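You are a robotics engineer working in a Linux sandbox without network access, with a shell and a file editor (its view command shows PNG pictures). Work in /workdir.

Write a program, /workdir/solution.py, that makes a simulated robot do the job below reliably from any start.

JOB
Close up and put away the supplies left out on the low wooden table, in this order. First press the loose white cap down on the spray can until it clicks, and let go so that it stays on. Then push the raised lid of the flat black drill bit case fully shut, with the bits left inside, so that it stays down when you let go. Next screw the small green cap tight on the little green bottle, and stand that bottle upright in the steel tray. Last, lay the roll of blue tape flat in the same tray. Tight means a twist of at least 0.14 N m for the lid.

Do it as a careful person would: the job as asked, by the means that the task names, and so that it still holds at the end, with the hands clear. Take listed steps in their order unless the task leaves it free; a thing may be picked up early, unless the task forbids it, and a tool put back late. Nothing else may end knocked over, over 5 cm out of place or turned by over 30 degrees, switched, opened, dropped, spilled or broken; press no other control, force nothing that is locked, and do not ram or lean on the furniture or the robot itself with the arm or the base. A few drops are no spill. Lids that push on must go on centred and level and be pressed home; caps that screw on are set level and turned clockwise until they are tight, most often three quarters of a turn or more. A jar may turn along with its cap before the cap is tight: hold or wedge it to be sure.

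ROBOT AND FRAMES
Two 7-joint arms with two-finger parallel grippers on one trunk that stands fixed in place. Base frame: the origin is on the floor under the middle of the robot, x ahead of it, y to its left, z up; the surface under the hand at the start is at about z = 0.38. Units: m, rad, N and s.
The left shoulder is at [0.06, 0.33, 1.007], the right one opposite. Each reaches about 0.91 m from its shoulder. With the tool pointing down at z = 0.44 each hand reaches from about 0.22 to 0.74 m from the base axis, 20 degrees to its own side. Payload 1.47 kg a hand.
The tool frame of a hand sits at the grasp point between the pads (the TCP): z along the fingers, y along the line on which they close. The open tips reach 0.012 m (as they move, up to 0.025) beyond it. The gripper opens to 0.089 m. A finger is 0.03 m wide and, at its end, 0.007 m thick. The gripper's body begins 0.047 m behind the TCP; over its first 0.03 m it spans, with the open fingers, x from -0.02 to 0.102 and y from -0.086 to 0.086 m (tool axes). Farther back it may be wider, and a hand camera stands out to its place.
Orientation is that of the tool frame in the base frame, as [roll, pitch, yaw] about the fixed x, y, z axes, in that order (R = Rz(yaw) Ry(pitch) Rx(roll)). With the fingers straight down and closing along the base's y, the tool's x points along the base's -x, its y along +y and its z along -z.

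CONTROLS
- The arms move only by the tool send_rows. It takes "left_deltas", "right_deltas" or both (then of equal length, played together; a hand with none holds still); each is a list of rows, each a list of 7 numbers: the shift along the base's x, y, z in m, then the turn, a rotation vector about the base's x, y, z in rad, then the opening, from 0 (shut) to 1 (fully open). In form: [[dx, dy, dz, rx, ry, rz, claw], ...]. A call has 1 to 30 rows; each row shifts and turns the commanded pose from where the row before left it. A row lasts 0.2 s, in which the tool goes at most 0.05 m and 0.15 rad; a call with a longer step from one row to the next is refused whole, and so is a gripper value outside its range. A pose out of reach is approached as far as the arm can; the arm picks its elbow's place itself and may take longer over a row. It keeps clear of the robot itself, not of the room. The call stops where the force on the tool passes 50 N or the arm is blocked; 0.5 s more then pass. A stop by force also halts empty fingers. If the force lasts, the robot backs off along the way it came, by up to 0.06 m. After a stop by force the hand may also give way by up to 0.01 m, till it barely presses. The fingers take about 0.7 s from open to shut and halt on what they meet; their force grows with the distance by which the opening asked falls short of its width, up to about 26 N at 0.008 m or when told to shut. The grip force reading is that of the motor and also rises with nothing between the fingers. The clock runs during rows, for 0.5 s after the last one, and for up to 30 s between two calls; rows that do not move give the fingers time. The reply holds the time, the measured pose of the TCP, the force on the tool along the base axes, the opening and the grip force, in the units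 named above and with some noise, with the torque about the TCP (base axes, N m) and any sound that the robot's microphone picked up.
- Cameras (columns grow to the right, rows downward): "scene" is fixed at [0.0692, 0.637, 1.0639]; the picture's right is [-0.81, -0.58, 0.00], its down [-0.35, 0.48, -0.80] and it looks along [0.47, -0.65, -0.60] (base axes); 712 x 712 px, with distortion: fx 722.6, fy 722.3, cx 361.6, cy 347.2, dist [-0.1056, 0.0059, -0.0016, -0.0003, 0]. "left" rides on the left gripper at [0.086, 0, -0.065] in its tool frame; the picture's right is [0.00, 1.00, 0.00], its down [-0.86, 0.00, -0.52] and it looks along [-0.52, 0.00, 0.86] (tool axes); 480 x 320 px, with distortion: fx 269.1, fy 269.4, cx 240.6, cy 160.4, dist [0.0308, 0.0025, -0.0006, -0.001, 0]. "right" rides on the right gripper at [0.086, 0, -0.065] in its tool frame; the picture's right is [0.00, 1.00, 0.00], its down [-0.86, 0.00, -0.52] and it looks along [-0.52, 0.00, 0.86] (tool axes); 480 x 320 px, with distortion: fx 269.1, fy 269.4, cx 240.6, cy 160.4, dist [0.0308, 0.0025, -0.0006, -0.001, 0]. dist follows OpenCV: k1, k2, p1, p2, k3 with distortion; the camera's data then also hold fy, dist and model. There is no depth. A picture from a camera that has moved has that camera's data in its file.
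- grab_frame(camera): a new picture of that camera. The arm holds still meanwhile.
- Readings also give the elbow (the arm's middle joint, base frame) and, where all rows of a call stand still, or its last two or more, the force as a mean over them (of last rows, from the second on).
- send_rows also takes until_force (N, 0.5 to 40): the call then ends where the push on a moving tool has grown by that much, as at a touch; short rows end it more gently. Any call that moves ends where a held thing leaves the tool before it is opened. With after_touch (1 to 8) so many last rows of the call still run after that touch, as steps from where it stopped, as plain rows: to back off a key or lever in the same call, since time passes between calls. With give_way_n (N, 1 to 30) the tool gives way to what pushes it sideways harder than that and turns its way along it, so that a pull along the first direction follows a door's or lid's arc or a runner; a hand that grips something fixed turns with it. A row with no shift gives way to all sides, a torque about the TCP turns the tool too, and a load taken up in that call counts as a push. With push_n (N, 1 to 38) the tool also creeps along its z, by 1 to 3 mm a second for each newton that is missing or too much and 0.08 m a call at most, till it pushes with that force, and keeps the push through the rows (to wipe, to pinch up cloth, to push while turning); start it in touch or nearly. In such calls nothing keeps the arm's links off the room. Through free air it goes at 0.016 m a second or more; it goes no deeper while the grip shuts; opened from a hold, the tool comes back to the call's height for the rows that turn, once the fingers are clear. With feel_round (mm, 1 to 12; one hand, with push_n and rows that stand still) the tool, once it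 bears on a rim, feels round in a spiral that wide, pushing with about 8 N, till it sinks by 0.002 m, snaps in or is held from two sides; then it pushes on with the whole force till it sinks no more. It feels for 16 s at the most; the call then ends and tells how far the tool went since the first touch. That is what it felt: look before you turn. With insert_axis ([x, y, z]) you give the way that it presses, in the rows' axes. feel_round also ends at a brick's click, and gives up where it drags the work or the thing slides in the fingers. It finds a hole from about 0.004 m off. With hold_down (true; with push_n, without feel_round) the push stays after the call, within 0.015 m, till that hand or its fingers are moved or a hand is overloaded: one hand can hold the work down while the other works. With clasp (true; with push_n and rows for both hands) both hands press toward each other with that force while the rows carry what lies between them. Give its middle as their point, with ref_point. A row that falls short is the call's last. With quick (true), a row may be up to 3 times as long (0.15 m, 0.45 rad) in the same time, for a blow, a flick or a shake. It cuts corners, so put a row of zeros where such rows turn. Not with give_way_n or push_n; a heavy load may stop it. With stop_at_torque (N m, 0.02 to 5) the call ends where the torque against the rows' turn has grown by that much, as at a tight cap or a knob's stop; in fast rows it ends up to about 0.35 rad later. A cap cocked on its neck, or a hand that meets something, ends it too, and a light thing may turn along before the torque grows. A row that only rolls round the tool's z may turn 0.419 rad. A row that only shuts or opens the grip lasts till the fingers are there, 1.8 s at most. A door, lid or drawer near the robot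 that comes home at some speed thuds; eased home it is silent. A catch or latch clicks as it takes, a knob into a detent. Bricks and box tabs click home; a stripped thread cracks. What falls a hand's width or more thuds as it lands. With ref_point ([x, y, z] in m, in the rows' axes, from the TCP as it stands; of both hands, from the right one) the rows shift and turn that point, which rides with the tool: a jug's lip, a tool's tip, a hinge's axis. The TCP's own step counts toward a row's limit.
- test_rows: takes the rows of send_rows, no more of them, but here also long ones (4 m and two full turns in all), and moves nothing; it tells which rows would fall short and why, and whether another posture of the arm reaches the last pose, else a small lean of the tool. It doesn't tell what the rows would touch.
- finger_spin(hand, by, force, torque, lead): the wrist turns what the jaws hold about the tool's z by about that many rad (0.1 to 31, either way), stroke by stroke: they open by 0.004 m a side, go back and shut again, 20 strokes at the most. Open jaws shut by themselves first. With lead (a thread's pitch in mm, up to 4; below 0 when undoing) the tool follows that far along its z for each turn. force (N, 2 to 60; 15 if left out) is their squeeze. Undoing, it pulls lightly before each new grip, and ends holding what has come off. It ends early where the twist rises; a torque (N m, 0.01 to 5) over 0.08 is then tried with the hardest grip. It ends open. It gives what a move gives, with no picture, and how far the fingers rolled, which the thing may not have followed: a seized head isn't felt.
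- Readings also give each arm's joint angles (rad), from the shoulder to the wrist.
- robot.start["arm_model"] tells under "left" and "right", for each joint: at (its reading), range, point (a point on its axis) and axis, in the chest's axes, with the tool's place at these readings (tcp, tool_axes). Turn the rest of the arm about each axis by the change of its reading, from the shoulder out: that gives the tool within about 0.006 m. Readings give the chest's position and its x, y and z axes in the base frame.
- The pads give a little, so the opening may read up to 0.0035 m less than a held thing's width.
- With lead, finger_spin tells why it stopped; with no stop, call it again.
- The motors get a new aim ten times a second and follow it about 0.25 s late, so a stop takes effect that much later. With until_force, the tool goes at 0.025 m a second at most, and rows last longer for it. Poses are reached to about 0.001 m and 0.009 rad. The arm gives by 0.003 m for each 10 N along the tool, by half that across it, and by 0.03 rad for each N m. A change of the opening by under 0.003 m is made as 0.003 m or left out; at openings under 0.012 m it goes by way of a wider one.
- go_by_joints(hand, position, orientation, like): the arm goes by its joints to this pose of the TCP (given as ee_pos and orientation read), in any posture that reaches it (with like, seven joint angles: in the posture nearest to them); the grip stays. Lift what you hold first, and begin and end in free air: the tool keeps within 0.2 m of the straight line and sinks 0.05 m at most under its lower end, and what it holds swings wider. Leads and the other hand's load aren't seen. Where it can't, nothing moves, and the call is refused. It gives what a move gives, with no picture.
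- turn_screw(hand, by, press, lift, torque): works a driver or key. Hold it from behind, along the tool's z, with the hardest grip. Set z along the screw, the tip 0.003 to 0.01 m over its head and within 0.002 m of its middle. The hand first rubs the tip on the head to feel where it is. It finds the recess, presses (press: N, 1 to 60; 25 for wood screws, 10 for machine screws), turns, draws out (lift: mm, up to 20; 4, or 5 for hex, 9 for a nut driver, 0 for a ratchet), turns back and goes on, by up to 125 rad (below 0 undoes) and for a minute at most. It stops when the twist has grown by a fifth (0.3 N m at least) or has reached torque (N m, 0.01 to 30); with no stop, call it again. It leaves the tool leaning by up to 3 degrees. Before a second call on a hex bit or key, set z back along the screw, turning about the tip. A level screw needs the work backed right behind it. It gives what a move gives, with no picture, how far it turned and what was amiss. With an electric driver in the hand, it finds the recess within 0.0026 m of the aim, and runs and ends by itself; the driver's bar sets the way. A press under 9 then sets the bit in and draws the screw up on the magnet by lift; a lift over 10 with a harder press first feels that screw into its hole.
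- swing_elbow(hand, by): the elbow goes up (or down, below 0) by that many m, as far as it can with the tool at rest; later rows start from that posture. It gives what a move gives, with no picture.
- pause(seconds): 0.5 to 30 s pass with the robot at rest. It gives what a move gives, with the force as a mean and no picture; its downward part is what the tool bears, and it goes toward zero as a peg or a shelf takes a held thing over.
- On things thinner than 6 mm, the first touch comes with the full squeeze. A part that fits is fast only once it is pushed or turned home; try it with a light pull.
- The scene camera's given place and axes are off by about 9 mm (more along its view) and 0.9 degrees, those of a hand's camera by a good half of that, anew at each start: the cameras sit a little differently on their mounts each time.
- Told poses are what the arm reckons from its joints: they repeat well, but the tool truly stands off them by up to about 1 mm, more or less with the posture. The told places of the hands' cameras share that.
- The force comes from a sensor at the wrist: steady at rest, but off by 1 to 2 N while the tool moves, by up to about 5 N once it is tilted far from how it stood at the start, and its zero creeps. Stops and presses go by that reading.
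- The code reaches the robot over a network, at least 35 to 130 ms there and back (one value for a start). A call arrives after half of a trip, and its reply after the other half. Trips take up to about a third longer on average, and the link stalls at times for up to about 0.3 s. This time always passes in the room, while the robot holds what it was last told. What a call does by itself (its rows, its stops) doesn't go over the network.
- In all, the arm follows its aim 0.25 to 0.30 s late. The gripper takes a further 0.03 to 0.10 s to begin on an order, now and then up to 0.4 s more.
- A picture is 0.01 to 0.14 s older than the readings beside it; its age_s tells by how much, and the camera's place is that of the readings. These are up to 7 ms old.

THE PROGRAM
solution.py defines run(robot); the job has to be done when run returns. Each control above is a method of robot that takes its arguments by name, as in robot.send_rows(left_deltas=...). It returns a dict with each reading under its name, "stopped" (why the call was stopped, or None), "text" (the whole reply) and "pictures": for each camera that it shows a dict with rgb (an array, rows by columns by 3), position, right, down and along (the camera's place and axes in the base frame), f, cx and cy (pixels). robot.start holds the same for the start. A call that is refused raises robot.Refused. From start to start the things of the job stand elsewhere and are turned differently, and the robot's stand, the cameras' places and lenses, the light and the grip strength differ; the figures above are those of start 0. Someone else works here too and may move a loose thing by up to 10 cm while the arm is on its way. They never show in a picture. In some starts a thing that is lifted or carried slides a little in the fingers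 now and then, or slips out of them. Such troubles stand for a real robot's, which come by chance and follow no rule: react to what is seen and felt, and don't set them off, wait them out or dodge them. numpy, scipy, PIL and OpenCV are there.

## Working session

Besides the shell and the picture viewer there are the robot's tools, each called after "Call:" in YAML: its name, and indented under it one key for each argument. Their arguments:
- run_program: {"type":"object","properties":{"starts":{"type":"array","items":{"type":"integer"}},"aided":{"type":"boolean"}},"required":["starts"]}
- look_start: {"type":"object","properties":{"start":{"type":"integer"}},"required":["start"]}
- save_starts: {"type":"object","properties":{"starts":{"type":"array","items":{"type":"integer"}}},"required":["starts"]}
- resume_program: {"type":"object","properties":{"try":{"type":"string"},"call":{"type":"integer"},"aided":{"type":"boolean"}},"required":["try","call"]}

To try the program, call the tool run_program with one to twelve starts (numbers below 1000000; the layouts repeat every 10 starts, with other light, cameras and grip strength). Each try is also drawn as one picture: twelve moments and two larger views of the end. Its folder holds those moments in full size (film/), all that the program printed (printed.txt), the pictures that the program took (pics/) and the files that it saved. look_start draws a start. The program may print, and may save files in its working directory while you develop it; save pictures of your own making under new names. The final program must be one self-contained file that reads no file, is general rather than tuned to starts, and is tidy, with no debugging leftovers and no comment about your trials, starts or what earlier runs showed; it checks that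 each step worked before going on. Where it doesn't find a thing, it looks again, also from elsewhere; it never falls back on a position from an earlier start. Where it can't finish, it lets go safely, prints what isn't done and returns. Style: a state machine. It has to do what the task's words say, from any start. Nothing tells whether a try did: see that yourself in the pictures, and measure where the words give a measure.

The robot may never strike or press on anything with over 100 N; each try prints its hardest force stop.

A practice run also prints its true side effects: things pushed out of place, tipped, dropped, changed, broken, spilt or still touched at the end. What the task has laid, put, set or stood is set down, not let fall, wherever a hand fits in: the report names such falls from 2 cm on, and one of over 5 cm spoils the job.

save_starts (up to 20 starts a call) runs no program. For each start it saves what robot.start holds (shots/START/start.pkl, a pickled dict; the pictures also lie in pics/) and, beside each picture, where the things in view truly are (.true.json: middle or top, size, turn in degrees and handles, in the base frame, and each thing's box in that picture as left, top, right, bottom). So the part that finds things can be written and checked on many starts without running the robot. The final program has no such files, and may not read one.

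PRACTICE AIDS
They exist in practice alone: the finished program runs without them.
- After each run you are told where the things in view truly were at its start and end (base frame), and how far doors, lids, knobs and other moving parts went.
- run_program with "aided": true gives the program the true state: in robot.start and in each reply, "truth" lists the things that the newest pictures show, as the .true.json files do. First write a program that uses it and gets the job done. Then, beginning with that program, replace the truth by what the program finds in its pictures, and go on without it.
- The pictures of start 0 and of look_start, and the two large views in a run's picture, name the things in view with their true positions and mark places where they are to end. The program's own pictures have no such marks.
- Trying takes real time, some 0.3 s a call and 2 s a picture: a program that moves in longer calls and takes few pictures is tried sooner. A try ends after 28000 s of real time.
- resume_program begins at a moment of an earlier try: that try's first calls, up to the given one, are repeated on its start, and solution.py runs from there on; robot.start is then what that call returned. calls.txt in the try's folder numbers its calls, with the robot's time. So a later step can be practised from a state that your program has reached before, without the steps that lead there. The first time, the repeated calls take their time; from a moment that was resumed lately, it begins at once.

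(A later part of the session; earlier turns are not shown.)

```bash
cd /workdir/dev; cat parts/c_motion.py
```

```text
# ---------------------------------------------------------------- room and reach

def hand_spheres(width):
    """The hand as spheres [x, y, z, radius] in its tool frame."""
    tip, pad = tip_length(width), width / 2
    half = [(x, pad + 0.0035, tip - z, 0.004) for x in (-0.011, 0, 0.011) for z in (0.004, 0.013, 0.022)]
    half += [(x, pad + 0.007, tip - z, 0.008) for x in (-0.007, 0.007) for z in (0.034, 0.047)]
    knuckle = 0.043 + 0.35 * width
    half += [(0, (pad + knuckle) / 2, tip - 0.056, 0.014), (0, knuckle, tip - 0.064, 0.015),
             (0, 0.036, -0.068, 0.023), (0, 0.022, -0.098, 0.036), (-0.039, 0.005, -0.093, 0.019)]
    middle = [(0, 0, -0.069, 0.023), (-0.039, 0, -0.108, 0.021), (0.095, 0, -0.078, 0.028),
              (0.06, 0, -0.105, 0.014)] + [(0, 0, -z, 0.048) for z in (0.14, 0.18, 0.22, 0.26)]
    half = np.array(half)
    return np.concatenate([half, half * [1, -1, 1, 1], middle])


def wrist_centre(side, poses):
    along = tool_axes(poses)[..., 2]
    on_axis = poses[..., :3] - 0.247 * along
    inward = SHOULDER[side] - on_axis
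    return on_axis + 0.076 * unit(inward - along * np.sum(inward * along, -1, keepdims=True))


def spheres_at(side, poses, width, load=None):
    """Middles and radii of the spheres that make up hand, load and wrist in these poses."""
    hand = np.concatenate([hand_spheres(width), load.spheres()]) if load else hand_spheres(width)
    wrist = wrist_centre(side, poses)
    bulge = wrist + 0.05 * heading(bearing(side, wrist) + OUTWARD[side] * np.pi / 2)
    points = poses[..., None, :3] + hand[:, :3] @ np.swapaxes(tool_axes(poses), -1, -2)
    return np.concatenate([points, np.stack([wrist, bulge], -2)], -2), np.append(hand[:, 3], [0.055, 0.05])


def bearing(side, points):
    """The heading from a shoulder to these points."""
    way = np.asarray(points)[..., :3] - SHOULDER[side]
    return np.arctan2(way[..., 1], way[..., 0])


def raised(side, x, y, tilt=0.0):
    """Poses high over the table, with the hand's camera turned toward the robot's middle."""
    point = np.stack(np.broadcast_arrays(x, y, 0.76 if tilt else 0.78), -1)
    return pose_of(point, bearing(side, point) + OUTWARD[side] * 0.55, tilt)


def reach_cost(side, poses):
    """Grows as the arm nears its full stretch; infinite beyond it or beyond the wrist's turn."""
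    spare = 0.642 - np.linalg.norm(wrist_centre(side, poses) - SHOULDER[side], axis=-1)
    twist = OUTWARD[side] * (poses[..., 3] - bearing(side, poses))
    cost = 0.012 / (np.clip(spare, 0, 0.07) + 0.006) + 0.8 * np.clip(-twist, 0, None)
    return np.where((spare > 0) & (twist > -0.65) & (twist < 6.0), cost, np.inf)


@dataclass
class Block:
    """An upright box with rounded corners; with a wall thickness, only its sides."""
    middle: np.ndarray
    half: tuple
    yaw: float = 0.0
    corner: float = 0.0
    wall: float = 0.0

    def distance(self, points):
        q = np.abs((points - self.middle) @ turned(self.yaw)) - self.half
        x, y, z = q[..., 0] + self.corner, q[..., 1] + self.corner, q[..., 2]
        side = np.hypot(np.maximum(x, 0), np.maximum(y, 0)) + np.minimum(np.maximum(x, y), 0) - self.corner
        if self.wall:
            side = np.abs(side + self.wall / 2) - self.wall / 2
        return np.hypot(np.maximum(side, 0), np.maximum(z, 0)) + np.minimum(np.maximum(side, z), 0)


def post(at, radius, height):
    return Block(at + UP * height / 2, (radius, radius, height / 2), corner=radius)


def blocks_of(thing):
    name, at = thing.name, thing.at
    if name == TRAY:
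        x, y, z = TRAY_RIM
        return [Block(at + UP * z / 2, (x, y, z / 2), thing.yaw, 0.02, x - TRAY_FLOOR[0])]
    if name == CASE:
        x, y, z = CASE_SIZE
        swing = -np.cos(thing.lid) * heading(thing.yaw) + np.sin(thing.lid) * UP
        hinge = at + x * heading(thing.yaw) + z * UP
        lid = [Block(hinge + swing * part, (0.007, y, 0.007), thing.yaw) for part in (0.015, 0.035, 0.055)]
        return [Block(at + UP * 0.013, (x, y, 0.013), thing.yaw)] + (lid if thing.lid > 0.2 else [])
    if name == BOTTLE:
        return [post(at, RADIUS[name], 0.095), post(at, RADIUS[GREEN_CAP], 0.134 if thing.closed else HEIGHT[name])]
    return [post(at, RADIUS[name], CAP_SEAT[CAN] + HEIGHT[WHITE_CAP] if thing.closed else HEIGHT[name])]


@dataclass
class Load:
    """A thing in a hand: the middle of its foot in the tool frame, and the tilt that keeps it upright."""
    name: str
    width: float
    foot: np.ndarray
    level: float
    closed: bool = False

    @property
    def release(self):
        """The opening that lets it go. The bottle, which a touch would tip, gets all the room."""
        return FULL if self.name == BOTTLE else 2 * RADIUS[self.name] + 0.007

    def held(self, arm):
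        """The thing as that arm now holds it."""
        axis = arm.axes @ tool_axes(pose_of(UP, 0.0, self.level))[2]
        squeeze = self.width / (2 * RADIUS[WHITE_CAP]) if self.name == WHITE_CAP else 1.0
        at = arm.pose[:3] + arm.axes @ self.foot
        return Thing(self.name, at, arm.pose[3], axis, closed=self.closed, squeeze=squeeze)

    def spheres(self):
        rim = (RADIUS[self.name] - 0.003) * heading(np.arange(12) * np.pi / 6)
        levels = np.linspace(0.003, min(HEIGHT[self.name], 0.09) - 0.003, 3)
        points = np.concatenate([rim + UP * level for level in levels] + [[UP * levels[0]]])
        points = self.foot + points @ tool_axes(pose_of(UP, 0.0, self.level))
        return np.column_stack([points, np.full(len(points), 0.003)])

    def pose_at(self, point, yaw):
        """The hand's pose in which the thing stands upright on this point."""
        pose = pose_of(point, yaw, self.level)
        return moved(pose, -tool_axes(pose) @ self.foot)


def grasp_of(name, tilt, closed=False):
    """How a thing comes to lie in a hand that takes it from above with this tilt."""
    (height, depth), width, floor, corner = GRASP[name], 2 * RADIUS[name], 0.0, 0.015
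    if name == BOTTLE:
        # On the closed bottle the fingertips go well past the cap's lower rim, where they could catch.
        width, floor, corner = (2 * RADIUS[GREEN_CAP], BOTTLE_SHOULDER, 0.008) if closed else (2 * NECK, COLLAR, 0.008)
    height = max(height, floor + 0.003 + (tip_length(width) - depth) * np.cos(tilt) + corner * abs(np.sin(tilt)))
    return Load(name, width, depth * UP - height * tool_axes(pose_of(UP, 0.0, tilt))[2], tilt, closed)


class Room:
    """What is known to stand where, what has been felt to be shut, and how far a hand would keep from things."""

    def __init__(self):
        self.things = {}
        self.felt_shut = collections.defaultdict(bool)
        self.wall = None
        self.bolts = []
        self.footprints = []
        self.parking = {}

    def blocks(self, skip=()):
        found = [Block(np.array([0.0, 0.0, 0.71]), (0.15, 0.46, 0.03))]
        if self.wall:
            yaw, offset = self.wall
            found.append(Block(heading(yaw) * (offset + 0.5), (0.5, 3.0, 3.0), yaw))
        for name, thing in self.things.items():
            if name not in skip:
                found += blocks_of(thing)
        if TRAY in self.things:
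            tray = self.things[TRAY]
            for a, b in self.bolts:
                middle = tray.at + turned(tray.yaw) @ (a + b) / 2
                found.append(Block(middle, (apart(a, b) / 2 + 0.007, 0.01, 0.008), tray.yaw, 0.006))
        return found

    def gaps(self, side, poses, width, skip=(), load=None, more=()):
        """For each pose, the gap that hand, wrist and load leave to each block."""
        points, radii = spheres_at(side, poses, width, load)
        skip = (*skip, load.name) if load else skip
        return np.stack([(block.distance(points) - radii).min(-1) for block in [*self.blocks(skip), *more]], -1)

    def parked(self, *skip):
        """The room that parked hands take up."""
        return [post(pose[:3] - 0.025 * heading(pose[3]) - 0.17 * UP, 0.095, 0.5)
                for side, pose in self.parking.items() if side not in skip]

    def cost(self, side, paths, width, skip=(), load=None):
        """How cramped each path (an array of poses) is; infinite where it cannot be taken."""
        cost = reach_cost(side, paths).max(-1)
        able = np.isfinite(cost)
        gaps = self.gaps(side, paths[able], width, skip, load, self.parked(side, *skip)).min(-2)
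        cramp = 0.02 / (np.clip(gaps, 0, 0.06) + 0.002) - 0.02 / 0.062
        cost[able] += np.where(gaps > 0.0005, cramp, np.inf).sum(-1)
        return cost

    def spots(self, spacing):
        """Places that are surely on the table: things have stood farther out, both along the wall and across."""
        axes = turned(self.wall[0])
        corners = np.array(self.footprints) @ axes
        low, high = corners.min(0), corners.max(0)
        return grid(np.arange(low[0], high[0], spacing), np.arange(low[1], high[1], spacing), [TABLE]) @ axes.T

    def free_radius(self, places, skip=()):
        """How far the nearest thing is from each place on the table."""
        blocks = [Block(b.middle, b.half, b.yaw, b.corner) for b in self.blocks(skip)]
        return np.min([block.distance(places + UP * 0.01) for block in blocks], 0)

    def over_tray(self, places, margin=0.0):
        tray = self.things[TRAY]
        return (np.abs((places - tray.at) @ turned(tray.yaw))[..., :2] < np.subtract(TRAY_FLOOR[:2], margin)).all(-1)

    def in_tray(self, name):
        return bool(self.over_tray(self.things[name].at, RADIUS[name] - 0.006))


def sampled(path, spacing=0.02):
    """Poses all along the straight legs of a path."""
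    poses = [path[0]]
    for a, b in zip(path, path[1:]):
        steps = int(max(np.linalg.norm((b - a)[:3]), 0.12 * np.abs(b - a)[3:].max()) / spacing) + 1
        poses += list(np.linspace(a, b, steps + 1)[1:])
    return np.array(poses)


# ---------------------------------------------------------------- arms

LINK_RADIUS = 0.052


class Link:
    """The robot, with its latest readings."""

    def __init__(self, robot):
        self.robot = robot
        self.reply = robot.start

    def call(self, control, **arguments):
        try:
            self.reply = getattr(self.robot, control)(**arguments)
        except self.robot.Refused as refusal:
            raise Setback(f'{control} was refused: {refusal}') from refusal
        trace(self, control, arguments)  #DEV
        return self.reply

    @property
    def snapped(self):
        """Whether the last call was heard to snap something home."""
        return any(word in self.reply['text'] for word in ('snap', 'click'))

    def fits(self, rows):
        """Whether the arms could follow these rows (by side) from where they are."""
        length = max(map(len, rows.values()))
        deltas = {f'{side}_deltas': own + [[0.0] * 6 + own[-1][6:]] * (length - len(own)) for side, own in rows.items()}
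        try:
            text = self.robot.test_rows(**deltas)['text']
        except self.robot.Refused:
            print('      test refused')  #DEV
            return False
        if 'fall short' in text: print('      test:', text[:170].replace('\n', ' | '))  #DEV
        return 'fall short' not in text


def link_gap(own, others):
    return np.linalg.norm(own[..., None, :] - others, axis=-1).min((-1, -2)) - 2 * LINK_RADIUS


class Chain:
    """An arm's joints. Like the robot, it follows a path with the least motion of the joints."""

    def __init__(self, side, model, chest):
        self.side = side
        self.rest, self.limits = np.array(model['at']), np.array(model['range']).T
        self.points, self.axes = np.add(model['point'], chest), unit(np.array(model['axis']))
        self.tcp, self.tool = np.add(model['tcp'], chest), np.array(model['tool_axes']).T

    def forward(self, joints):
        """The TCP, the tool's axes, and a point on each joint's axis with its direction."""
        turn, shift, points, axes = np.eye(3), np.zeros(3), [], []
        turns = Rotation.from_rotvec((joints - self.rest)[:, None] * self.axes).as_matrix()
        for point, axis, own in zip(self.points, self.axes, turns):
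            points.append(turn @ point + shift)
            axes.append(turn @ axis)
            shift, turn = shift + turn @ (point - own @ point), turn @ own
        return turn @ self.tcp + shift, turn @ self.tool, np.array(points), np.array(axes)

    def links(self, joints):
        """Middles of the spheres that make up the arm; its elbow and its wrist bulge outward."""
        tcp, tool, points, axes = self.forward(joints)
        line = np.linspace(points[4] - axes[4] * ((points[4] - points[3]) @ axes[4]), points[4], 5)
        bulges = np.concatenate([np.outer([0.07, 0.06, 0.06, 0.04], axes[3]), np.outer([0.035, 0.06], axes[5])])
        outer = np.concatenate([points[3:4], line]) + OUTWARD[self.side] * bulges
        return np.concatenate([points[2:4], line, outer, tcp - np.outer([0.247, 0.17], tool[:, 2])])

    def swung(self, joints, pose, third):
        """The joints at the same pose with the elbow swung round till the third joint reads so."""
        joints = joints.copy()
        for value in np.repeat(np.linspace(joints[2], third, 5), 4):
            joints[2] = value
            joints += np.clip(self.step(joints, pose, np.arange(7) != 2), -0.3, 0.3)
        return joints

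    def straight(self, pose):
        """The joints at a raised pose with the elbow up and the wrist unwound."""
        out, ahead = OUTWARD[self.side], bearing(self.side, pose)
        rough = np.array([-out * ahead - 0.3, 0.3, 0.5, 2.4, -0.1, 0.7, out * (pose[3] - ahead) - 3.0])
        return self.swung(rough, pose, 0.5)

    def slanted(self, pose, third):
        """The right arm's joints at a pose that points well forward, with the wrist turned over."""
        return self.swung(np.array([bearing(self.side, pose) + 0.3, 0.8, third, 2.2, -2.3, 0.5, 0.0]), pose, third)

    def margins(self, joints):
        return np.minimum(joints - self.limits[0], self.limits[1] - joints)

    def step(self, joints, pose, free=np.ones(7)):
        """The least change of the free joints that brings the tool toward a pose."""
        tcp, tool, points, axes = self.forward(joints)
        error = np.append(pose[:3] - tcp, 0.3 * Rotation.from_matrix(tool_axes(pose) @ tool.T).as_rotvec())
        jacobian = free[:, None] * np.hstack([np.cross(axes, tcp - points), 0.3 * axes])
        return jacobian @ np.linalg.solve(jacobian.T @ jacobian + 1e-4 * np.eye(6), error)

    def follow(self, joints, poses, margin):
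        """The joints at each pose of a path; None if one of them comes too near its end."""
        needed, trail = np.minimum(margin, self.margins(joints) - 0.02), [joints]
        for pose in poses:
            trail.append(trail[-1] + self.step(trail[-1], pose))
            if (self.margins(trail[-1]) < needed).any() or np.abs(trail[-1] - trail[-2]).max() > 0.6:
                return None
        return np.array(trail)


class Arm:
    """One arm. Rows count from the pose last commanded, so that pose is kept as `aim`."""

    def __init__(self, link, side):
        self.link, self.side = link, side
        self.width = FULL
        self.load = None
        self.aim, self.aim_axes = np.zeros(5), None
        self.chain = Chain(side, link.reply['arm_model'][side], link.reply['chest position'])
        self.aim_at_reading()
        self.start = self.pose
        self.home = raised(side, 0.42, OUTWARD[side] * 0.16, -0.2)

    def read(self, name):
        return np.array(self.link.reply[f'{self.side}_{name}'], float)

    @property
    def axes(self):
        return Rotation.from_euler('xyz', self.read('orientation')).as_matrix()

    @property
    def joints(self):
        return self.read('joint angles')

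    @property
    def pose(self):
        axes = self.axes
        yaw = self.aim[3] + wrap(np.arctan2(-axes[0, 1], axes[1, 1]) - self.aim[3])
        return pose_of(self.read('ee_pos'), yaw, np.arctan2(axes[:, 2] @ heading(yaw), -axes[2, 2]))

    @property
    def span(self):
        """The opening that the fingers have, or are about to have."""
        return self.load.width if self.load else self.width

    @property
    def foot(self):
        """Where the middle of the load's foot is."""
        return self.load.held(self).at

    def aim_at_reading(self):
        self.aim, self.aim_axes = self.pose, self.axes

    def gap_to(self, other, poses):
        """How far this hand would be from the other hand in each of these poses."""
        points, radii = spheres_at(self.side, poses, self.span, self.load)
        others, other_radii = (part[:-2] for part in spheres_at(other.side, other.pose, other.read('opening')))
        return (np.linalg.norm(points[..., None, :] - others, axis=-1) - radii[:, None] - other_radii).min((-1, -2))

    def trail(self, joints, path, room, margin=0.08, gap=0.015):
        """The joints and links along a path, if the joints have room and the links keep clear of everything."""
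        trail = self.chain.follow(joints, sampled(path, 0.01), margin)
        if trail is None:
            return None, None
        links = np.array([self.chain.links(joints) for joints in trail[::3]])
        gaps = np.array([block.distance(links[:, :-2]).min(-1) - LINK_RADIUS for block in room.blocks()])
        return (trail, links) if (gaps.min(1) > np.minimum(gap, gaps[:, 0] - 0.003)).all() else (None, None)

    def gap_by_joints(self, joints, room):
        """How near arm and hand come to anything while the joints go straight between these and those at home."""
        trail, hand = np.linspace(self.chain.straight(self.home), joints, 12), hand_spheres(FULL)
        points = np.array([np.concatenate([tcp + hand[:, :3] @ tool.T, self.chain.links(step)])
                           for step, (tcp, tool, _, _) in zip(trail, map(self.chain.forward, trail))])
        radii = np.pad(hand[:, 3], (0, points.shape[1] - len(hand)), constant_values=LINK_RADIUS)
        return min((block.distance(points) - radii).min() for block in room.blocks() + room.parked(self.side))

    def take_up(self, pose, joints):
        """Takes up a pose in free air, in the posture that these joints give."""
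        if np.abs(joints - self.joints).max() > 0.2:
            print('    take up', self.joints, joints)  #DEV
            self.link.call('go_by_joints', hand=self.side, position=pose[:3].tolist(), like=joints.tolist(),
                           orientation=Rotation.from_matrix(tool_axes(pose)).as_euler('xyz').tolist())
            self.aim = pose
            self.aim_at_reading()
            if self.link.reply['stopped']:
                raise Setback(f'the {self.side} arm did not get through: {self.link.reply["stopped"]}')
        self.go(pose)

    def straighten(self):
        self.take_up(self.home, self.chain.straight(self.home))

    def swing(self, third):
        pose = self.aim
        for value in np.linspace(self.joints[2], third, 3)[1:]:
            self.take_up(pose, self.chain.swung(self.joints, pose, value))

    def steps(self, path, step, turn):
        """A path cut into one pose for each row."""
        poses = [self.aim]
        for goal in path:
            change = goal - poses[-1]
            count = int(max(np.linalg.norm(change[:3]) / step, np.hypot(*change[3:]) / turn)) + 1
            poses += list(np.linspace(poses[-1], goal, count + 1)[1:])
        return np.array(poses[1:])

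    def rows(self, poses):
        shifts = np.diff(poses[:, :3], axis=0, prepend=[self.aim[:3]])
        axes = np.concatenate([[self.aim_axes], tool_axes(poses)])
        spins = Rotation.from_matrix(axes[1:] @ np.swapaxes(axes[:-1], 1, 2)).as_rotvec()
        return np.column_stack([shifts, spins, np.full(len(poses), self.width / FULL)]).tolist()

    def long_rows(self, path):
        return self.rows(self.steps(path, 0.3, 1.2))

    def send(self, poses, **options):
        """Plays one row for each pose. Returns whether one of the options' stops ended them early."""
        for first in range(0, len(poses), 24):
            part = poses[first:first + 24]
            reply = self.link.call('send_rows', **{f'{self.side}_deltas': self.rows(part)}, **options)
            fell_short = 'out of reach' in reply['text']
            if reply['stopped'] and "row's line" in reply['stopped']:
                line = sampled([self.aim, *part], 0.0002)
                self.aim = line[np.argmin(np.linalg.norm(line[:, :3] - self.read('ee_pos'), axis=1))]
                self.aim_axes = tool_axes(self.aim)
            elif reply['stopped'] or fell_short:
                self.aim_at_reading()
            else:
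                self.aim, self.aim_axes = part[-1], tool_axes(part[-1])
            if self.load and self.read('opening') < 0.6 * self.load.width:
                name, self.load = self.load.name, None
                raise Setback(f'the {name} slipped from the fingers')
            if fell_short or reply['stopped'] and (not options or 'blocked' in reply['stopped']):
                raise Setback(f'the {self.side} arm did not get through: {reply["stopped"] or "out of reach"}')
            if reply['stopped']:
                return True
        return False

    def go(self, *path):
        """Moves along the legs of a path, coming to rest at each corner."""
        for goal in path:
            if np.abs(goal - self.aim).max() > 0.0002:
                self.send(self.steps([goal], 0.025 if self.load else 0.04, 0.115))

    def settle(self, goal):
        """Goes to a pose in free air and makes up for what the arm is off by."""
        self.go(goal)
        if np.linalg.norm((goal - self.pose)[:3]) > 0.0015:
            self.aim = self.aim + 0.7 * (self.pose - self.aim) * [1, 1, 1, 0, 0]
            self.go(goal)

    def feel(self, *path, force=3.5):
        """Moves slowly along a path. Returns whether something was touched on the way."""
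        return self.send(self.steps(path, 0.005, 0.1), until_force=force)

    def nudge(self, up=0.0, yaw=0.0, rows=1, **options):
        """Changes the commanded pose, whatever holds the tool back from it."""
        return self.send(np.linspace(self.aim, moved(self.aim, up=up, yaw=yaw), rows + 1)[1:], **options)

    def grip(self, width):
        self.load, self.width = None, float(min(width, FULL))
        self.nudge()
        return float(self.read('opening'))
```

```bash
cd /workdir/dev; cat parts/b_shapes.py parts/b_vision.py
```

```text
# ---------------------------------------------------------------- shapes

# A paint says how a surface differs from wood in brightness, greenness and blueness.
PLAIN, DARK, LIGHT, GREEN, BLUE = np.float32([[0, 0, 0], [-1, 0, 0], [0.5, 0, 0], [0, 1, 0], [0, 0, 1]])
RING = heading(np.arange(32) * np.pi / 16)
CEILING = 2.0


def lathe(paint, *rings):
    return np.concatenate([radius * RING + height * UP for radius, height in rings]), paint


def slab(paint, x, y, corner, *heights):
    rim = corner * RING + np.sign(RING + 0.01 * np.roll(RING, -8, 0)) * [x - corner, y - corner, 0]
    return np.concatenate([rim + height * UP for height in heights]), paint


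def white_cap_shape(cap, foot=0.0):
    """The rounded edge of its top tells how high a lifted cap is, but is too soft to tell how far off it stands."""
    top = (0.0293, foot + 0.051)
    edge = [lathe(PLAIN, top)] if cap.at[2] > TABLE + 0.01 else []
    return [lathe(PLAIN, (0.0328, foot), (0.0317, foot + 0.048), top), *edge]


def green_cap_shape(_, foot=0.0):
    return [lathe(GREEN, (0.0136, foot), (0.0136, foot + 0.0155)), lathe(GREEN, (0.0136, foot + 0.0155))]


def tape_shape(_):
    return [lathe(BLUE, (0.031, 0.0), (0.031, 0.019)), lathe(BLUE, (0.031, 0.019)), lathe(BLUE, (0.0183, 0.019))]


def can_shape(can):
    body = [lathe(PLAIN, (0.032, 0.0), (0.032, 0.133)), lathe(BLUE, (0.032, 0.133), (0.032, 0.147))]
    dome = [lathe(PLAIN, (0.032, 0.147), (0.0125, 0.166)), lathe(PLAIN, (0.013, 0.167)),
            lathe(PLAIN, (0.008, 0.167), (0.008, 0.177))]
    return body + (white_cap_shape(can, 0.147) if can.closed else dome)


def bottle_shape(bottle):
    body = [lathe(GREEN, (0.021, 0.0), (0.021, 0.0285)), lathe(DARK / 2, (0.021, 0.0285), (0.021, 0.0755)),
            lathe(GREEN, (0.021, 0.0755), (0.021, 0.086), (0.012, 0.11)), lathe(GREEN, (0.0135, 0.1115))]
    neck = [lathe(GREEN, (0.0105, 0.1115), (0.0105, 0.128)), lathe(GREEN + DARK, (0.0095, 0.128))]
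    return body + (green_cap_shape(bottle, 0.1155) if bottle.closed else neck)


def case_shape(case):
    hinge, swing = np.multiply(CASE_SIZE, [1, 0, 1]), Rotation.from_euler('y', case.lid)
    tab = grid([-0.0355, -0.027], [-0.0145, 0.0145], [0.021, 0.024])
    lid, _ = slab(DARK, 0.027, 0.059, 0.002, 0.02, 0.025)
    box = slab(DARK, 0.0275, 0.059, 0.002, 0.0, 0.0195)
    return [box] + [(hinge + swing.apply(part - hinge), DARK) for part in (tab, lid)]


def tray_shape(_):
    return [slab(LIGHT, 0.0805, 0.0555, 0.0215, 0.0235), slab(DARK / 2, 0.0775, 0.0525, 0.0185, 0.0235)]


SHAPES = {CAN: can_shape, BOTTLE: bottle_shape, CASE: case_shape, TRAY: tray_shape, TAPE: tape_shape,
          GREEN_CAP: green_cap_shape, WHITE_CAP: white_cap_shape}


def parts_of(thing):
    """The thing as convex parts (corners, paint) in the base frame, from the bottom up."""
    turn = Rotation.align_vectors(thing.axis, UP)[0].as_matrix() @ turned(thing.yaw) * [1, thing.squeeze, 1]
    return [(thing.at + corners @ turn.T, paint) for corners, paint in SHAPES[thing.name](thing)]


def outline(view, parts, count):
    """About so many points on the edges that these parts show in a view: places, normals, steps in paint, spacing."""
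    hulls = []
    for corners, _ in parts:
        pixels = view.project(corners)
        order = cv2.convexHull(pixels, returnPoints=False)[:, 0]
        order = np.append(order, order[0])
        sides = np.diff(pixels[order], axis=0)
        way = np.append(0.0, np.cumsum(np.linalg.norm(sides, axis=1)))
        hulls.append((corners[order], pixels[order[:-1]], unit(sides[:, ::-1] * [1, -1]), way))
    spacing, rows = 0.6 * sum(way[-1] for *_, way in hulls) / count + 1e-3, []
    for k, (corners, _, normals, way) in enumerate(hulls):
        at = np.arange(spacing / 2, way[-1], spacing)
        rows.append(np.column_stack([*(np.interp(at, way, column) for column in corners.T),
                                     normals[np.searchsorted(way, at) - 1], np.full(len(at), k)]))
    rows = np.concatenate(rows)
    points, normals, own = rows[:, :3], rows[:, 3:5], rows[:, 5].astype(int)
    pixels, beyond = view.project(points), np.zeros((len(rows), 3))
    shown = np.ones(len(rows), bool)
    for k, (_, corners, sides, _) in enumerate(hulls):
        on, past = ((p @ sides.T - np.sum(corners * sides, 1)).max(1) for p in (pixels, pixels + 2 * normals))
        shown &= (own >= k) | (on > 0.5)
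        beyond[(own != k) & (past < 0)] = parts[k][1]
    steps = np.array([paint for _, paint in parts])[own] - beyond
    return np.float32(points[shown]), np.float32(normals[shown]), np.float32(steps[shown]), spacing


class Matcher:
    """Fits the shape of one thing to the edges in some views, leaving out what other things hide."""

    def __init__(self, views, others, held=False):
        self.views, self.depths = views, []
        parts = sorted((corners for other in others for corners, _ in parts_of(other)), key=lambda c: c[:, 2].max())
        for view in views:
            depth = np.full_like(view.clear, CEILING)
            for corners in parts:
                view.hide(depth, corners, CEILING - corners[:, 2].max() - 0.01)
            for corners, _ in parts_of(view.load) if view.load and not held else ():
                view.hide(depth, corners, 0.0)
            self.depths.append(depth * view.clear * (1 - view.burnt))

    def fits(self, thing, shifts, blur, count):
        """For each view: how much of the shifted thing's outline is borne out, how much could be, and its spacing."""
        parts, shifts = parts_of(thing), np.float32(shifts)[:, None]
        for view, depth in zip(self.views, self.depths):
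            points, normals, steps, spacing = outline(view, parts, count)
            pixels = view.project(points + shifts)
            shown = sample(depth, pixels) + points[:, 2] > CEILING
            if shown.any():
                x, y = normals.T
                edges = sample(view.edges[blur], pixels)
                fits = edges[..., 0] * (x * x - y * y) + edges[..., 1] * 2 * x * y
                painted, weights = steps.any(1), np.linalg.norm(steps, axis=1)
                outward = (1 + blur) * normals[painted]
                inner, outer = (sample(view.tints, pixels[:, painted] + side * outward) for side in (-1, 1))
                agrees = np.einsum('spc,pc->sp', inner - outer, unit(steps[painted]))
                fits[:, painted] += weights[painted] * np.tanh(agrees / 0.4)
                yield np.sum(fits * shown, 1), shown @ (1 + weights), spacing

    def scores(self, thing, shifts, blur, count):
        """How well the thing fits (at most 1) when shifted by each of these."""
        fit, most = np.zeros(len(shifts)), 0.2 * count * np.sqrt(len(self.views))
        for borne_out, shown, _ in self.fits(thing, shifts, blur, count):
            fit, most = fit + borne_out, most + shown
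        return fit / most

    def guesses(self, variants, places, step, count):
        """The best few of these variants of a thing, each at its own one of these places."""
        rows, tiles = [np.zeros((0, 5))], np.floor(places[:, :2] / (24 * step)) @ [1, 1000]
        for variant, tile in itertools.product(range(len(variants)), np.unique(tiles)):
            near = places[tiles == tile]
            scores = self.scores(replace(variants[variant], at=near.mean(0)), near - near.mean(0), COARSE, 40)
            rows.append(np.column_stack([scores, near, np.full(len(near), variant)]))
        rows, found = np.concatenate(rows), []
        while len(rows) and len(found) < count:
            best = rows[rows[:, 0].argmax()]
            found.append(replace(variants[int(best[4])], at=best[1:4]))
            rows = rows[(apart(rows[:, 1:], best[1:]) > 1.5 * step) | (np.abs(rows[:, 4] - best[4]) > 1)]
        return found

    def refined(self, thing, freedom, blurs=(3.0, 2.0, 1.5, 1.0, 0.8, 0.8)):
        """Draws the thing onto the nearest edges. Each row of `freedom` is a likely shift and turn of it."""
        done, offsets = np.zeros(len(freedom)), np.arange(-9, 9.1, 0.5, dtype=np.float32)
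        for blur in blurs:
            parts, square, pull = parts_of(thing), np.eye(len(freedom)), -done
            for view, depth in zip(self.views, self.depths):
                points, normals, steps, _ = outline(view, parts, 160)
                pixels = view.project(points)
                line = pixels[:, None] + offsets[:, None] * normals[:, None]
                tints = sample(view.tints, line)
                fall = tints[:, :-2] - tints[:, 2:]
                size = np.linalg.norm(fall, axis=-1)
                peaks = (size >= np.roll(size, 1, 1)) & (size > np.roll(size, -1, 1))
                peaks &= sample(depth, line[:, 1:-1]) + points[:, 2:] > CEILING
                agrees = np.einsum('ptc,pc->pt', unit(fall), steps)
                strong = peaks * size ** 2 / (size ** 2 + 4 * EDGE ** 2)
                likely = strong * np.exp(agrees - offsets[1:-1] ** 2 / (2 * blur ** 2))
                likely /= likely.sum(1, keepdims=True) + 0.1
                moves = 0.01 * (freedom[:, None, :3] + np.cross(freedom[:, None, 3:], points - thing.at))
                slopes = np.sum((view.project(points + moves) - view.project(np.float64(points))) * normals, -1) / 0.01
                square = square + 0.2 * (slopes * likely.sum(1)) @ slopes.T
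                pull = pull + 0.2 * slopes @ (likely @ offsets[1:-1])
            change = 1.3 * np.linalg.solve(square, pull)
            done, (shift, turn) = done + change, np.split(change @ freedom, 2)
            axis = Rotation.from_rotvec(turn).apply(thing.axis)
            thing = replace(thing, at=thing.at + shift, yaw=thing.yaw + turn[2], axis=axis)
        return thing

    def score(self, thing):
        return self.scores(thing, np.zeros((1, 3)), FINE, 160)[0]

    def evidence(self, thing):
        """The length of edge that speaks for the thing, less what speaks against it."""
        fits = self.fits(thing, np.zeros((1, 3)), FINE, 240)
        return sum(spacing * (fit[0] - 0.35 * most[0]) for fit, most, spacing in fits)


# ---------------------------------------------------------------- sight

# What a fit has to score where the thing was last seen. Elsewhere it needs STRANGE more;
# a thing that has been missed though it stayed put is hard to make out, and needs FAINT less.
LEAST_SCORE = {TRAY: 0.42, CAN: 0.27, BOTTLE: 0.36, CASE: 0.44, TAPE: 0.48, GREEN_CAP: 0.42, WHITE_CAP: 0.3}
STRANGE, FAINT = 0.07, 0.1
BODY_OF = {WHITE_CAP: CAN, GREEN_CAP: BOTTLE}
LID_ANGLES = (0.0, 0.25, 0.6, 1.0, 1.4, 1.75, 2.05)
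SLIDING = np.diag([0.01, 0.01, 0, 0, 0, 0.1])[[0, 1, 5]]


def states_of(thing):
    """The thing open and closed, as far as it can be either."""
    if thing.name == CASE:
        return [replace(thing, lid=lid, closed=lid == 0) for lid in LID_ANGLES]
    return [replace(thing, closed=closed) for closed in ((False, True) if thing.name in CAP_SEAT else (False,))]


def held_as_seen(view, pivot, resting):
    """The load of a view as it truly lies, or None.

    While it rests on the table its height is known. Once it is lifted it slides up or down
    between the pads far more easily than forth or back, and only the bottle is long enough to swing.
    """
    held, matcher = view.load, Matcher([view], [], held=True)
    ahead, across, _ = turned(held.yaw).T
    long = held.name == BOTTLE
    spread = [0.002, 0.002, 0.0] if resting else [0.0015 if long else 0.0002, 0.0005, 0.004]
    freedom = np.vstack([np.pad(np.diag(spread) @ [ahead, across, UP], ((0, 0), (0, 3))),
                         0.02 * (long and not resting) * np.append(np.cross(across, held.at - pivot), across)])
    slides = grid(np.arange(-0.008, 0.0081, 0.002), [0.0] if resting else np.arange(-0.02, 0.0141, 0.002)) @ [ahead, UP]

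    def doubt(slide):
        return (10 if long or resting else 30) * np.abs(slide @ ahead) + 2 * np.abs(slide @ UP)

    likely = np.argsort(doubt(slides) - matcher.scores(held, slides, COARSE, 80))[:5]
    fits = [matcher.refined(replace(held, at=held.at + slide), freedom) for slide in [0.0, *slides[likely]]]
    best = max(fits, key=lambda fit: matcher.score(fit) - doubt(fit.at - held.at))
    best.score = matcher.score(best)  #DEV
    return best if matcher.score(best) > 0.2 else None


class Sight:
    """Takes pictures with the hands' cameras and keeps what the room knows up to date."""

    def __init__(self, robot, room):
        self.robot, self.room, self.things = robot, room, room.things
        self.mounts = {side: np.zeros(6) for side in SHOULDER}
        self.missed, self.faint, self.suspects = set(), set(), {}

    def look(self, arm, resting=False):
        """A new view from this hand. If it holds something, that is measured again too."""
        reply = self.robot.grab_frame(camera=arm.side)
        fingers = finger_corners(arm.pose[:3], arm.axes, arm.read('opening'))
        view = View(reply['pictures'][arm.side], self.mounts[arm.side], fingers, arm.load and arm.load.held(arm))
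        record(self, arm, reply)  #DEV
        if arm.load:
            self.inspect_load(arm, view, resting)
        return view

    def find_wall(self, views):
        self.room.wall = wall_line(views)
        if not self.room.wall:
            raise Setback('the back edge of the table is not to be seen')

    def places(self, middle, reach, step):
        """Points of the table top round a middle."""
        offsets = np.arange(-(reach // step), reach // step + 1) * step
        places = grid(middle[0] + offsets, middle[1] + offsets, [TABLE])
        depth = self.room.wall[1] - places @ heading(self.room.wall[0])
        on_table = (depth > 0) & (depth < TABLE_DEPTH + 0.02) & (places[:, 0] > 0.18)
        return places[on_table & (apart(places, middle) < reach)]

    def locate(self, name, views, middle, reach, was=None, shut=False):
        """The best fit of a thing within reach of a place, and by how much it scores over the least.

        With `was`, the thing is taken to be turned much like that; with `shut`, to be closed unless it is plainly open.
        """
        matcher = Matcher(views, [thing for thing in self.things.values() if thing.name not in (name, TRAY)])
        distance = min(view.eye[2] for view in views) - TABLE - HEIGHT.get(name, 0) / 2
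        step = (0.017 if name in (CASE, TRAY) else 0.014) * max(distance, 0.08)
        yaws = {TRAY: np.arange(20) * np.pi / 20, CASE: np.arange(24) * np.pi / 12}.get(name, [0.0])
        if was and len(yaws) > 1:
            yaws = was.yaw + np.array([-0.1, 0.0, 0.1])
        states = states_of(Thing(name, np.zeros(3)))[::5 if name == CASE else 1]
        places = self.places(middle, reach, step)
        if name != TRAY and TRAY in self.things:
            places = places[self.room.free_radius(places, [name, TRAY]) > RADIUS.get(name, CASE_SIZE[0]) - 0.012]
            places[:, 2] += TRAY_FLOOR[2] * self.room.over_tray(places)
        variants = [replace(state, yaw=yaw) for state in states for yaw in yaws]
        guesses = matcher.guesses(variants, places, step, 3 if was else 6) + ([was] if was else [])
        if not guesses:
            return None, -1.0
        freedom = SLIDING[:3 if len(yaws) > 1 else 2]
        best = max((matcher.refined(guess, freedom) for guess in guesses), key=matcher.score)
        flips = (0.0, np.pi) if name == CASE else (0.0,)
        fits = [matcher.refined(replace(state, yaw=wrap(state.yaw + flip)), freedom)
                for flip in flips for state in states_of(best)]
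        best = max(fits, key=lambda fit: matcher.evidence(fit) * (1.15 if shut and fit.closed else 1.0))
        report(self, views, best, [matcher.score(best)] + [matcher.evidence(fit) / (abs(matcher.evidence(best)) + 1) for fit in fits if len(fits) > 1], reach)  #DEV
        return best, matcher.score(best) - LEAST_SCORE[name] + (FAINT * (name in self.faint) if was else -STRANGE)

    def note(self, thing):
        """Keeps where a thing is. The tray keeps the nearer of its two like turns; a cap lying about is not on."""
        if thing.name == TRAY and TRAY in self.things:
            thing.yaw = self.things[TRAY].yaw + wrap(2 * (thing.yaw - self.things[TRAY].yaw)) / 2
        self.things[thing.name] = thing
        for cap, body in BODY_OF.items():
            if cap in self.things and body in self.things:
                self.things[body].closed = False

    def accept(self, name, thing, margin):
        """Keeps a new fit of a known thing if it is good enough. Returns whether it was."""
        if margin < 0:
            self.missed.add(name)
            return False
        if name in self.missed and apart(thing.at, self.things[name].at) < 0.004:
            self.faint.add(name)
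        self.missed.discard(name)
        self.note(thing)
        return True

    def confirm(self, name, view, within=0.006):
        """Whether a thing is still where it was, give or take a little; its place is made more exact."""
        was = self.things[name]
        thing, margin = self.locate(name, [view], was.at, within + 0.002, was)
        return apart(thing.at, was.at) < within and self.accept(name, replace(was, at=thing.at, yaw=thing.yaw), margin)

    def find(self, name, views, anywhere=False, expected=False):
        """Looks for a thing where it was and then all round there. Returns whether it was found.

        A thing is expected where the hand has just left it; there a faint likeness will do.
        """
        was = self.things[name]
        thing, margin = self.locate(name, views, was.at, 0.012, was)
        fits = [(thing, margin + FAINT * expected)]
        if anywhere or margin < STRANGE + FAINT * (name in self.faint):
            fits.append(self.locate(name, views, was.at, 0.15))
        return self.accept(name, *max(fits, key=lambda fit: fit[1]))

    def survey(self, views):
        """Finds everything on the table anew. A cap that is nowhere else has to be seen on its can or bottle.

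        A faint likeness will do for a thing that was known, or was suspected in other views, at the same place.
        """
        first = not self.room.footprints
        if first:
            calibrate(views, self.room.wall)
            self.room.wall = wall_line(views) or self.room.wall
        before, self.suspects, missing = {**self.suspects, **self.things}, {}, []
        for name in set(self.things) - {TRAY}:
            del self.things[name]
        for name in LEAST_SCORE:
            body = self.things.get(BODY_OF.get(name))
            capped = body is not None and body.closed
            if capped and self.room.felt_shut[body.name]:
                continue
            thing, margin = self.locate(name, views, (0.45, 0.0), 0.65, shut=self.room.felt_shut[name])
            again = thing and name in before and apart(thing.at, before[name].at) < 0.005
            if margin > (0.15 if capped else -STRANGE - FAINT if again else 0.0):
                self.note(thing)
            elif not capped:
                missing.append(name)
                self.suspects.update({name: thing} if thing else {})
        if missing:
            raise Setback(f'the {missing[0]} is not to be seen')
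        if first:
            self.room.footprints = [thing.at for thing in self.things.values()]
            self.room.bolts = self.bolts(views)

    def bolts(self, views):
        """Stretches of the tray's long wall (both ends, in its frame) where small parts break up the edges."""
        tray, along = self.things[TRAY], np.arange(-0.048, 0.0481, 0.002)
        local = np.array([[grid(along, [side * y], [0.012]) for y in (0.042, 0.024)] for side in (-1, 1)])
        rough, seen = 0.0, 1e-6
        for view in views:
            pixels = view.project(tray.at + local @ turned(tray.yaw).T)
            grey, clear = sample(view.tints, pixels)[..., 0], sample(view.clear, pixels).min(-1, keepdims=True)
            rough, seen = rough + clear * np.tanh(np.abs(np.gradient(grey, axis=-1)) / 0.1), seen + clear
        excess = cv2.blur(-np.diff(rough / seen, axis=1)[:, 0], (7, 1))
        side = np.clip(excess, 0, None).sum(1).argmax()
        found = np.pad(excess[side] > max(0.5 * excess.max(), 0.1), 1)
        print('    bolts', np.clip(excess, 0, None).sum(1), local[side, 0, np.flatnonzero(np.diff(found)).reshape(-1, 2) - [0, 1], 0].tolist())  #DEV
        return local[side, 0, np.flatnonzero(np.diff(found)).reshape(-1, 2) - [0, 1]]

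    def inspect_load(self, arm, view, resting):
        """Measures how the load lies in the hand."""
        held = held_as_seen(view, arm.pose[:3], resting)
        report_load(self, arm, view, held)  #DEV
        if held:
            arm.load.foot = (held.at - arm.pose[:3]) @ arm.axes
            if abs((held.axis - view.load.axis) @ heading(held.yaw)) > 0.035:
                arm.load.level = arm.pose[4] + np.arcsin(held.axis @ heading(held.yaw))
            view.load = held
```

```bash
cd /workdir; ls; ls runs 2>/dev/null | tail -3; d=$(find . -maxdepth 2 -type d -name '053_start410'); echo $d; cat $d/printed.txt; sed -n 48,100p $d/calls.txt | cut -c1-170; ls $d $d/pics | head -70
```

```text
__pycache__
dev
pics
runs
shots
solution.py
start0
053_start409
053_start410
053_start417
./runs/053_start410
survey
fetch white cap
fit white cap
  setback: the white cap slipped from the fingers
recover
survey
fetch white cap
fit white cap
  setback: the white cap does not come down on the spray can
recover
  setback: the white cap slipped from the fingers
recover
  setback: the left arm did not get through: stopped in row 1 (right hand): the held thing left the tool; the commanded pose is now the measured one
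recover
survey
fetch white cap
fit white cap
  setback: the white cap does not come down on the spray can
recover
survey
fetch white cap
fit white cap
  setback: the white cap does not come down on the spray can
recover
survey
fetch white cap
fit white cap
  setback: the white cap slipped from the fingers
recover
survey
fetch white cap
fit white cap
  setback: the white cap does not come down on the spray can
give up
not done: the white cap is not on the can
not done: the white cap is not pressed home
not done: the drill bit case is not shut
not done: the green cap is not tight on the bottle
not done: the bottle does not stand in the tray
not done: the tape does not lie in the tray
48 83.5 s grab_frame
49 85.9 s send_rows
50 85.9 s grab_frame
51 88.2 s send_rows
52 88.3 s grab_frame
53 89.2 s send_rows
54 90.9 s send_rows
55 91.0 s grab_frame
56 92.1 s send_rows
57 92.2 s grab_frame
58 103.1 s test_rows
59 104.8 s send_rows
60 105.6 s send_rows
61 107.0 s send_rows
62 107.8 s send_rows
63 108.0 s test_rows
64 109.0 s send_rows
65 113.2 s send_rows
66 114.6 s send_rows
67 116.6 s send_rows
68 118.5 s go_by_joints
69 119.3 s send_rows
70 119.4 s grab_frame
71 120.6 s send_rows
72 121.7 s go_by_joints
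73 122.5 s send_rows
74 122.6 s grab_frame
75 122.7 s test_rows
76 124.1 s send_rows
77 124.2 s test_rows
78 125.8 s send_rows
79 125.9 s grab_frame
80 126.0 s test_rows
81 129.4 s send_rows
82 129.5 s grab_frame
83 129.6 s test_rows
84 133.8 s send_rows
85 133.8 s grab_frame
86 134.0 s test_rows
87 139.4 s send_rows
88 140.8 s send_rows
89 142.0 s go_by_joints
90 142.8 s send_rows
91 142.8 s test_rows
92 144.1 s send_rows
93 144.1 s test_rows
94 145.1 s send_rows
95 145.2 s grab_frame
96 145.3 s test_rows
97 147.5 s send_rows
98 147.6 s grab_frame
99 147.8 s test_rows
100 151.9 s send_rows
./runs/053_start410:
calls.txt
film
film.png
pics
printed.txt
solution.py

./runs/053_start410/pics:
000_left.json
000_left.png
000_right.json
000_right.png
000_scene.json
000_scene.png
001_left.json
001_left.png
002_right.json
002_right.png
007_left.json
007_left.png
011_right.json
011_right.png
017_left.json
017_left.png
021_left.json
021_left.png
024_left.json
024_left.png
033_right.json
033_right.png
037_right.json
037_right.png
040_right.json
040_right.png
056_right.json
056_right.png
058_right.json
058_right.png
061_right.json
061_right.png
064_right.json
064_right.png
066_right.json
066_right.png
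082_left.json
082_left.png
086_right.json
086_right.png
092_left.json
092_left.png
095_left.json
095_left.png
099_left.json
099_left.png
110_right.json
110_right.png
113_right.json
113_right.png
117_right.json
117_right.png
130_right.json
130_right.png
132_right.json
132_right.png
134_right.json
134_right.png
138_right.json
138_right.png
140_right.json
```

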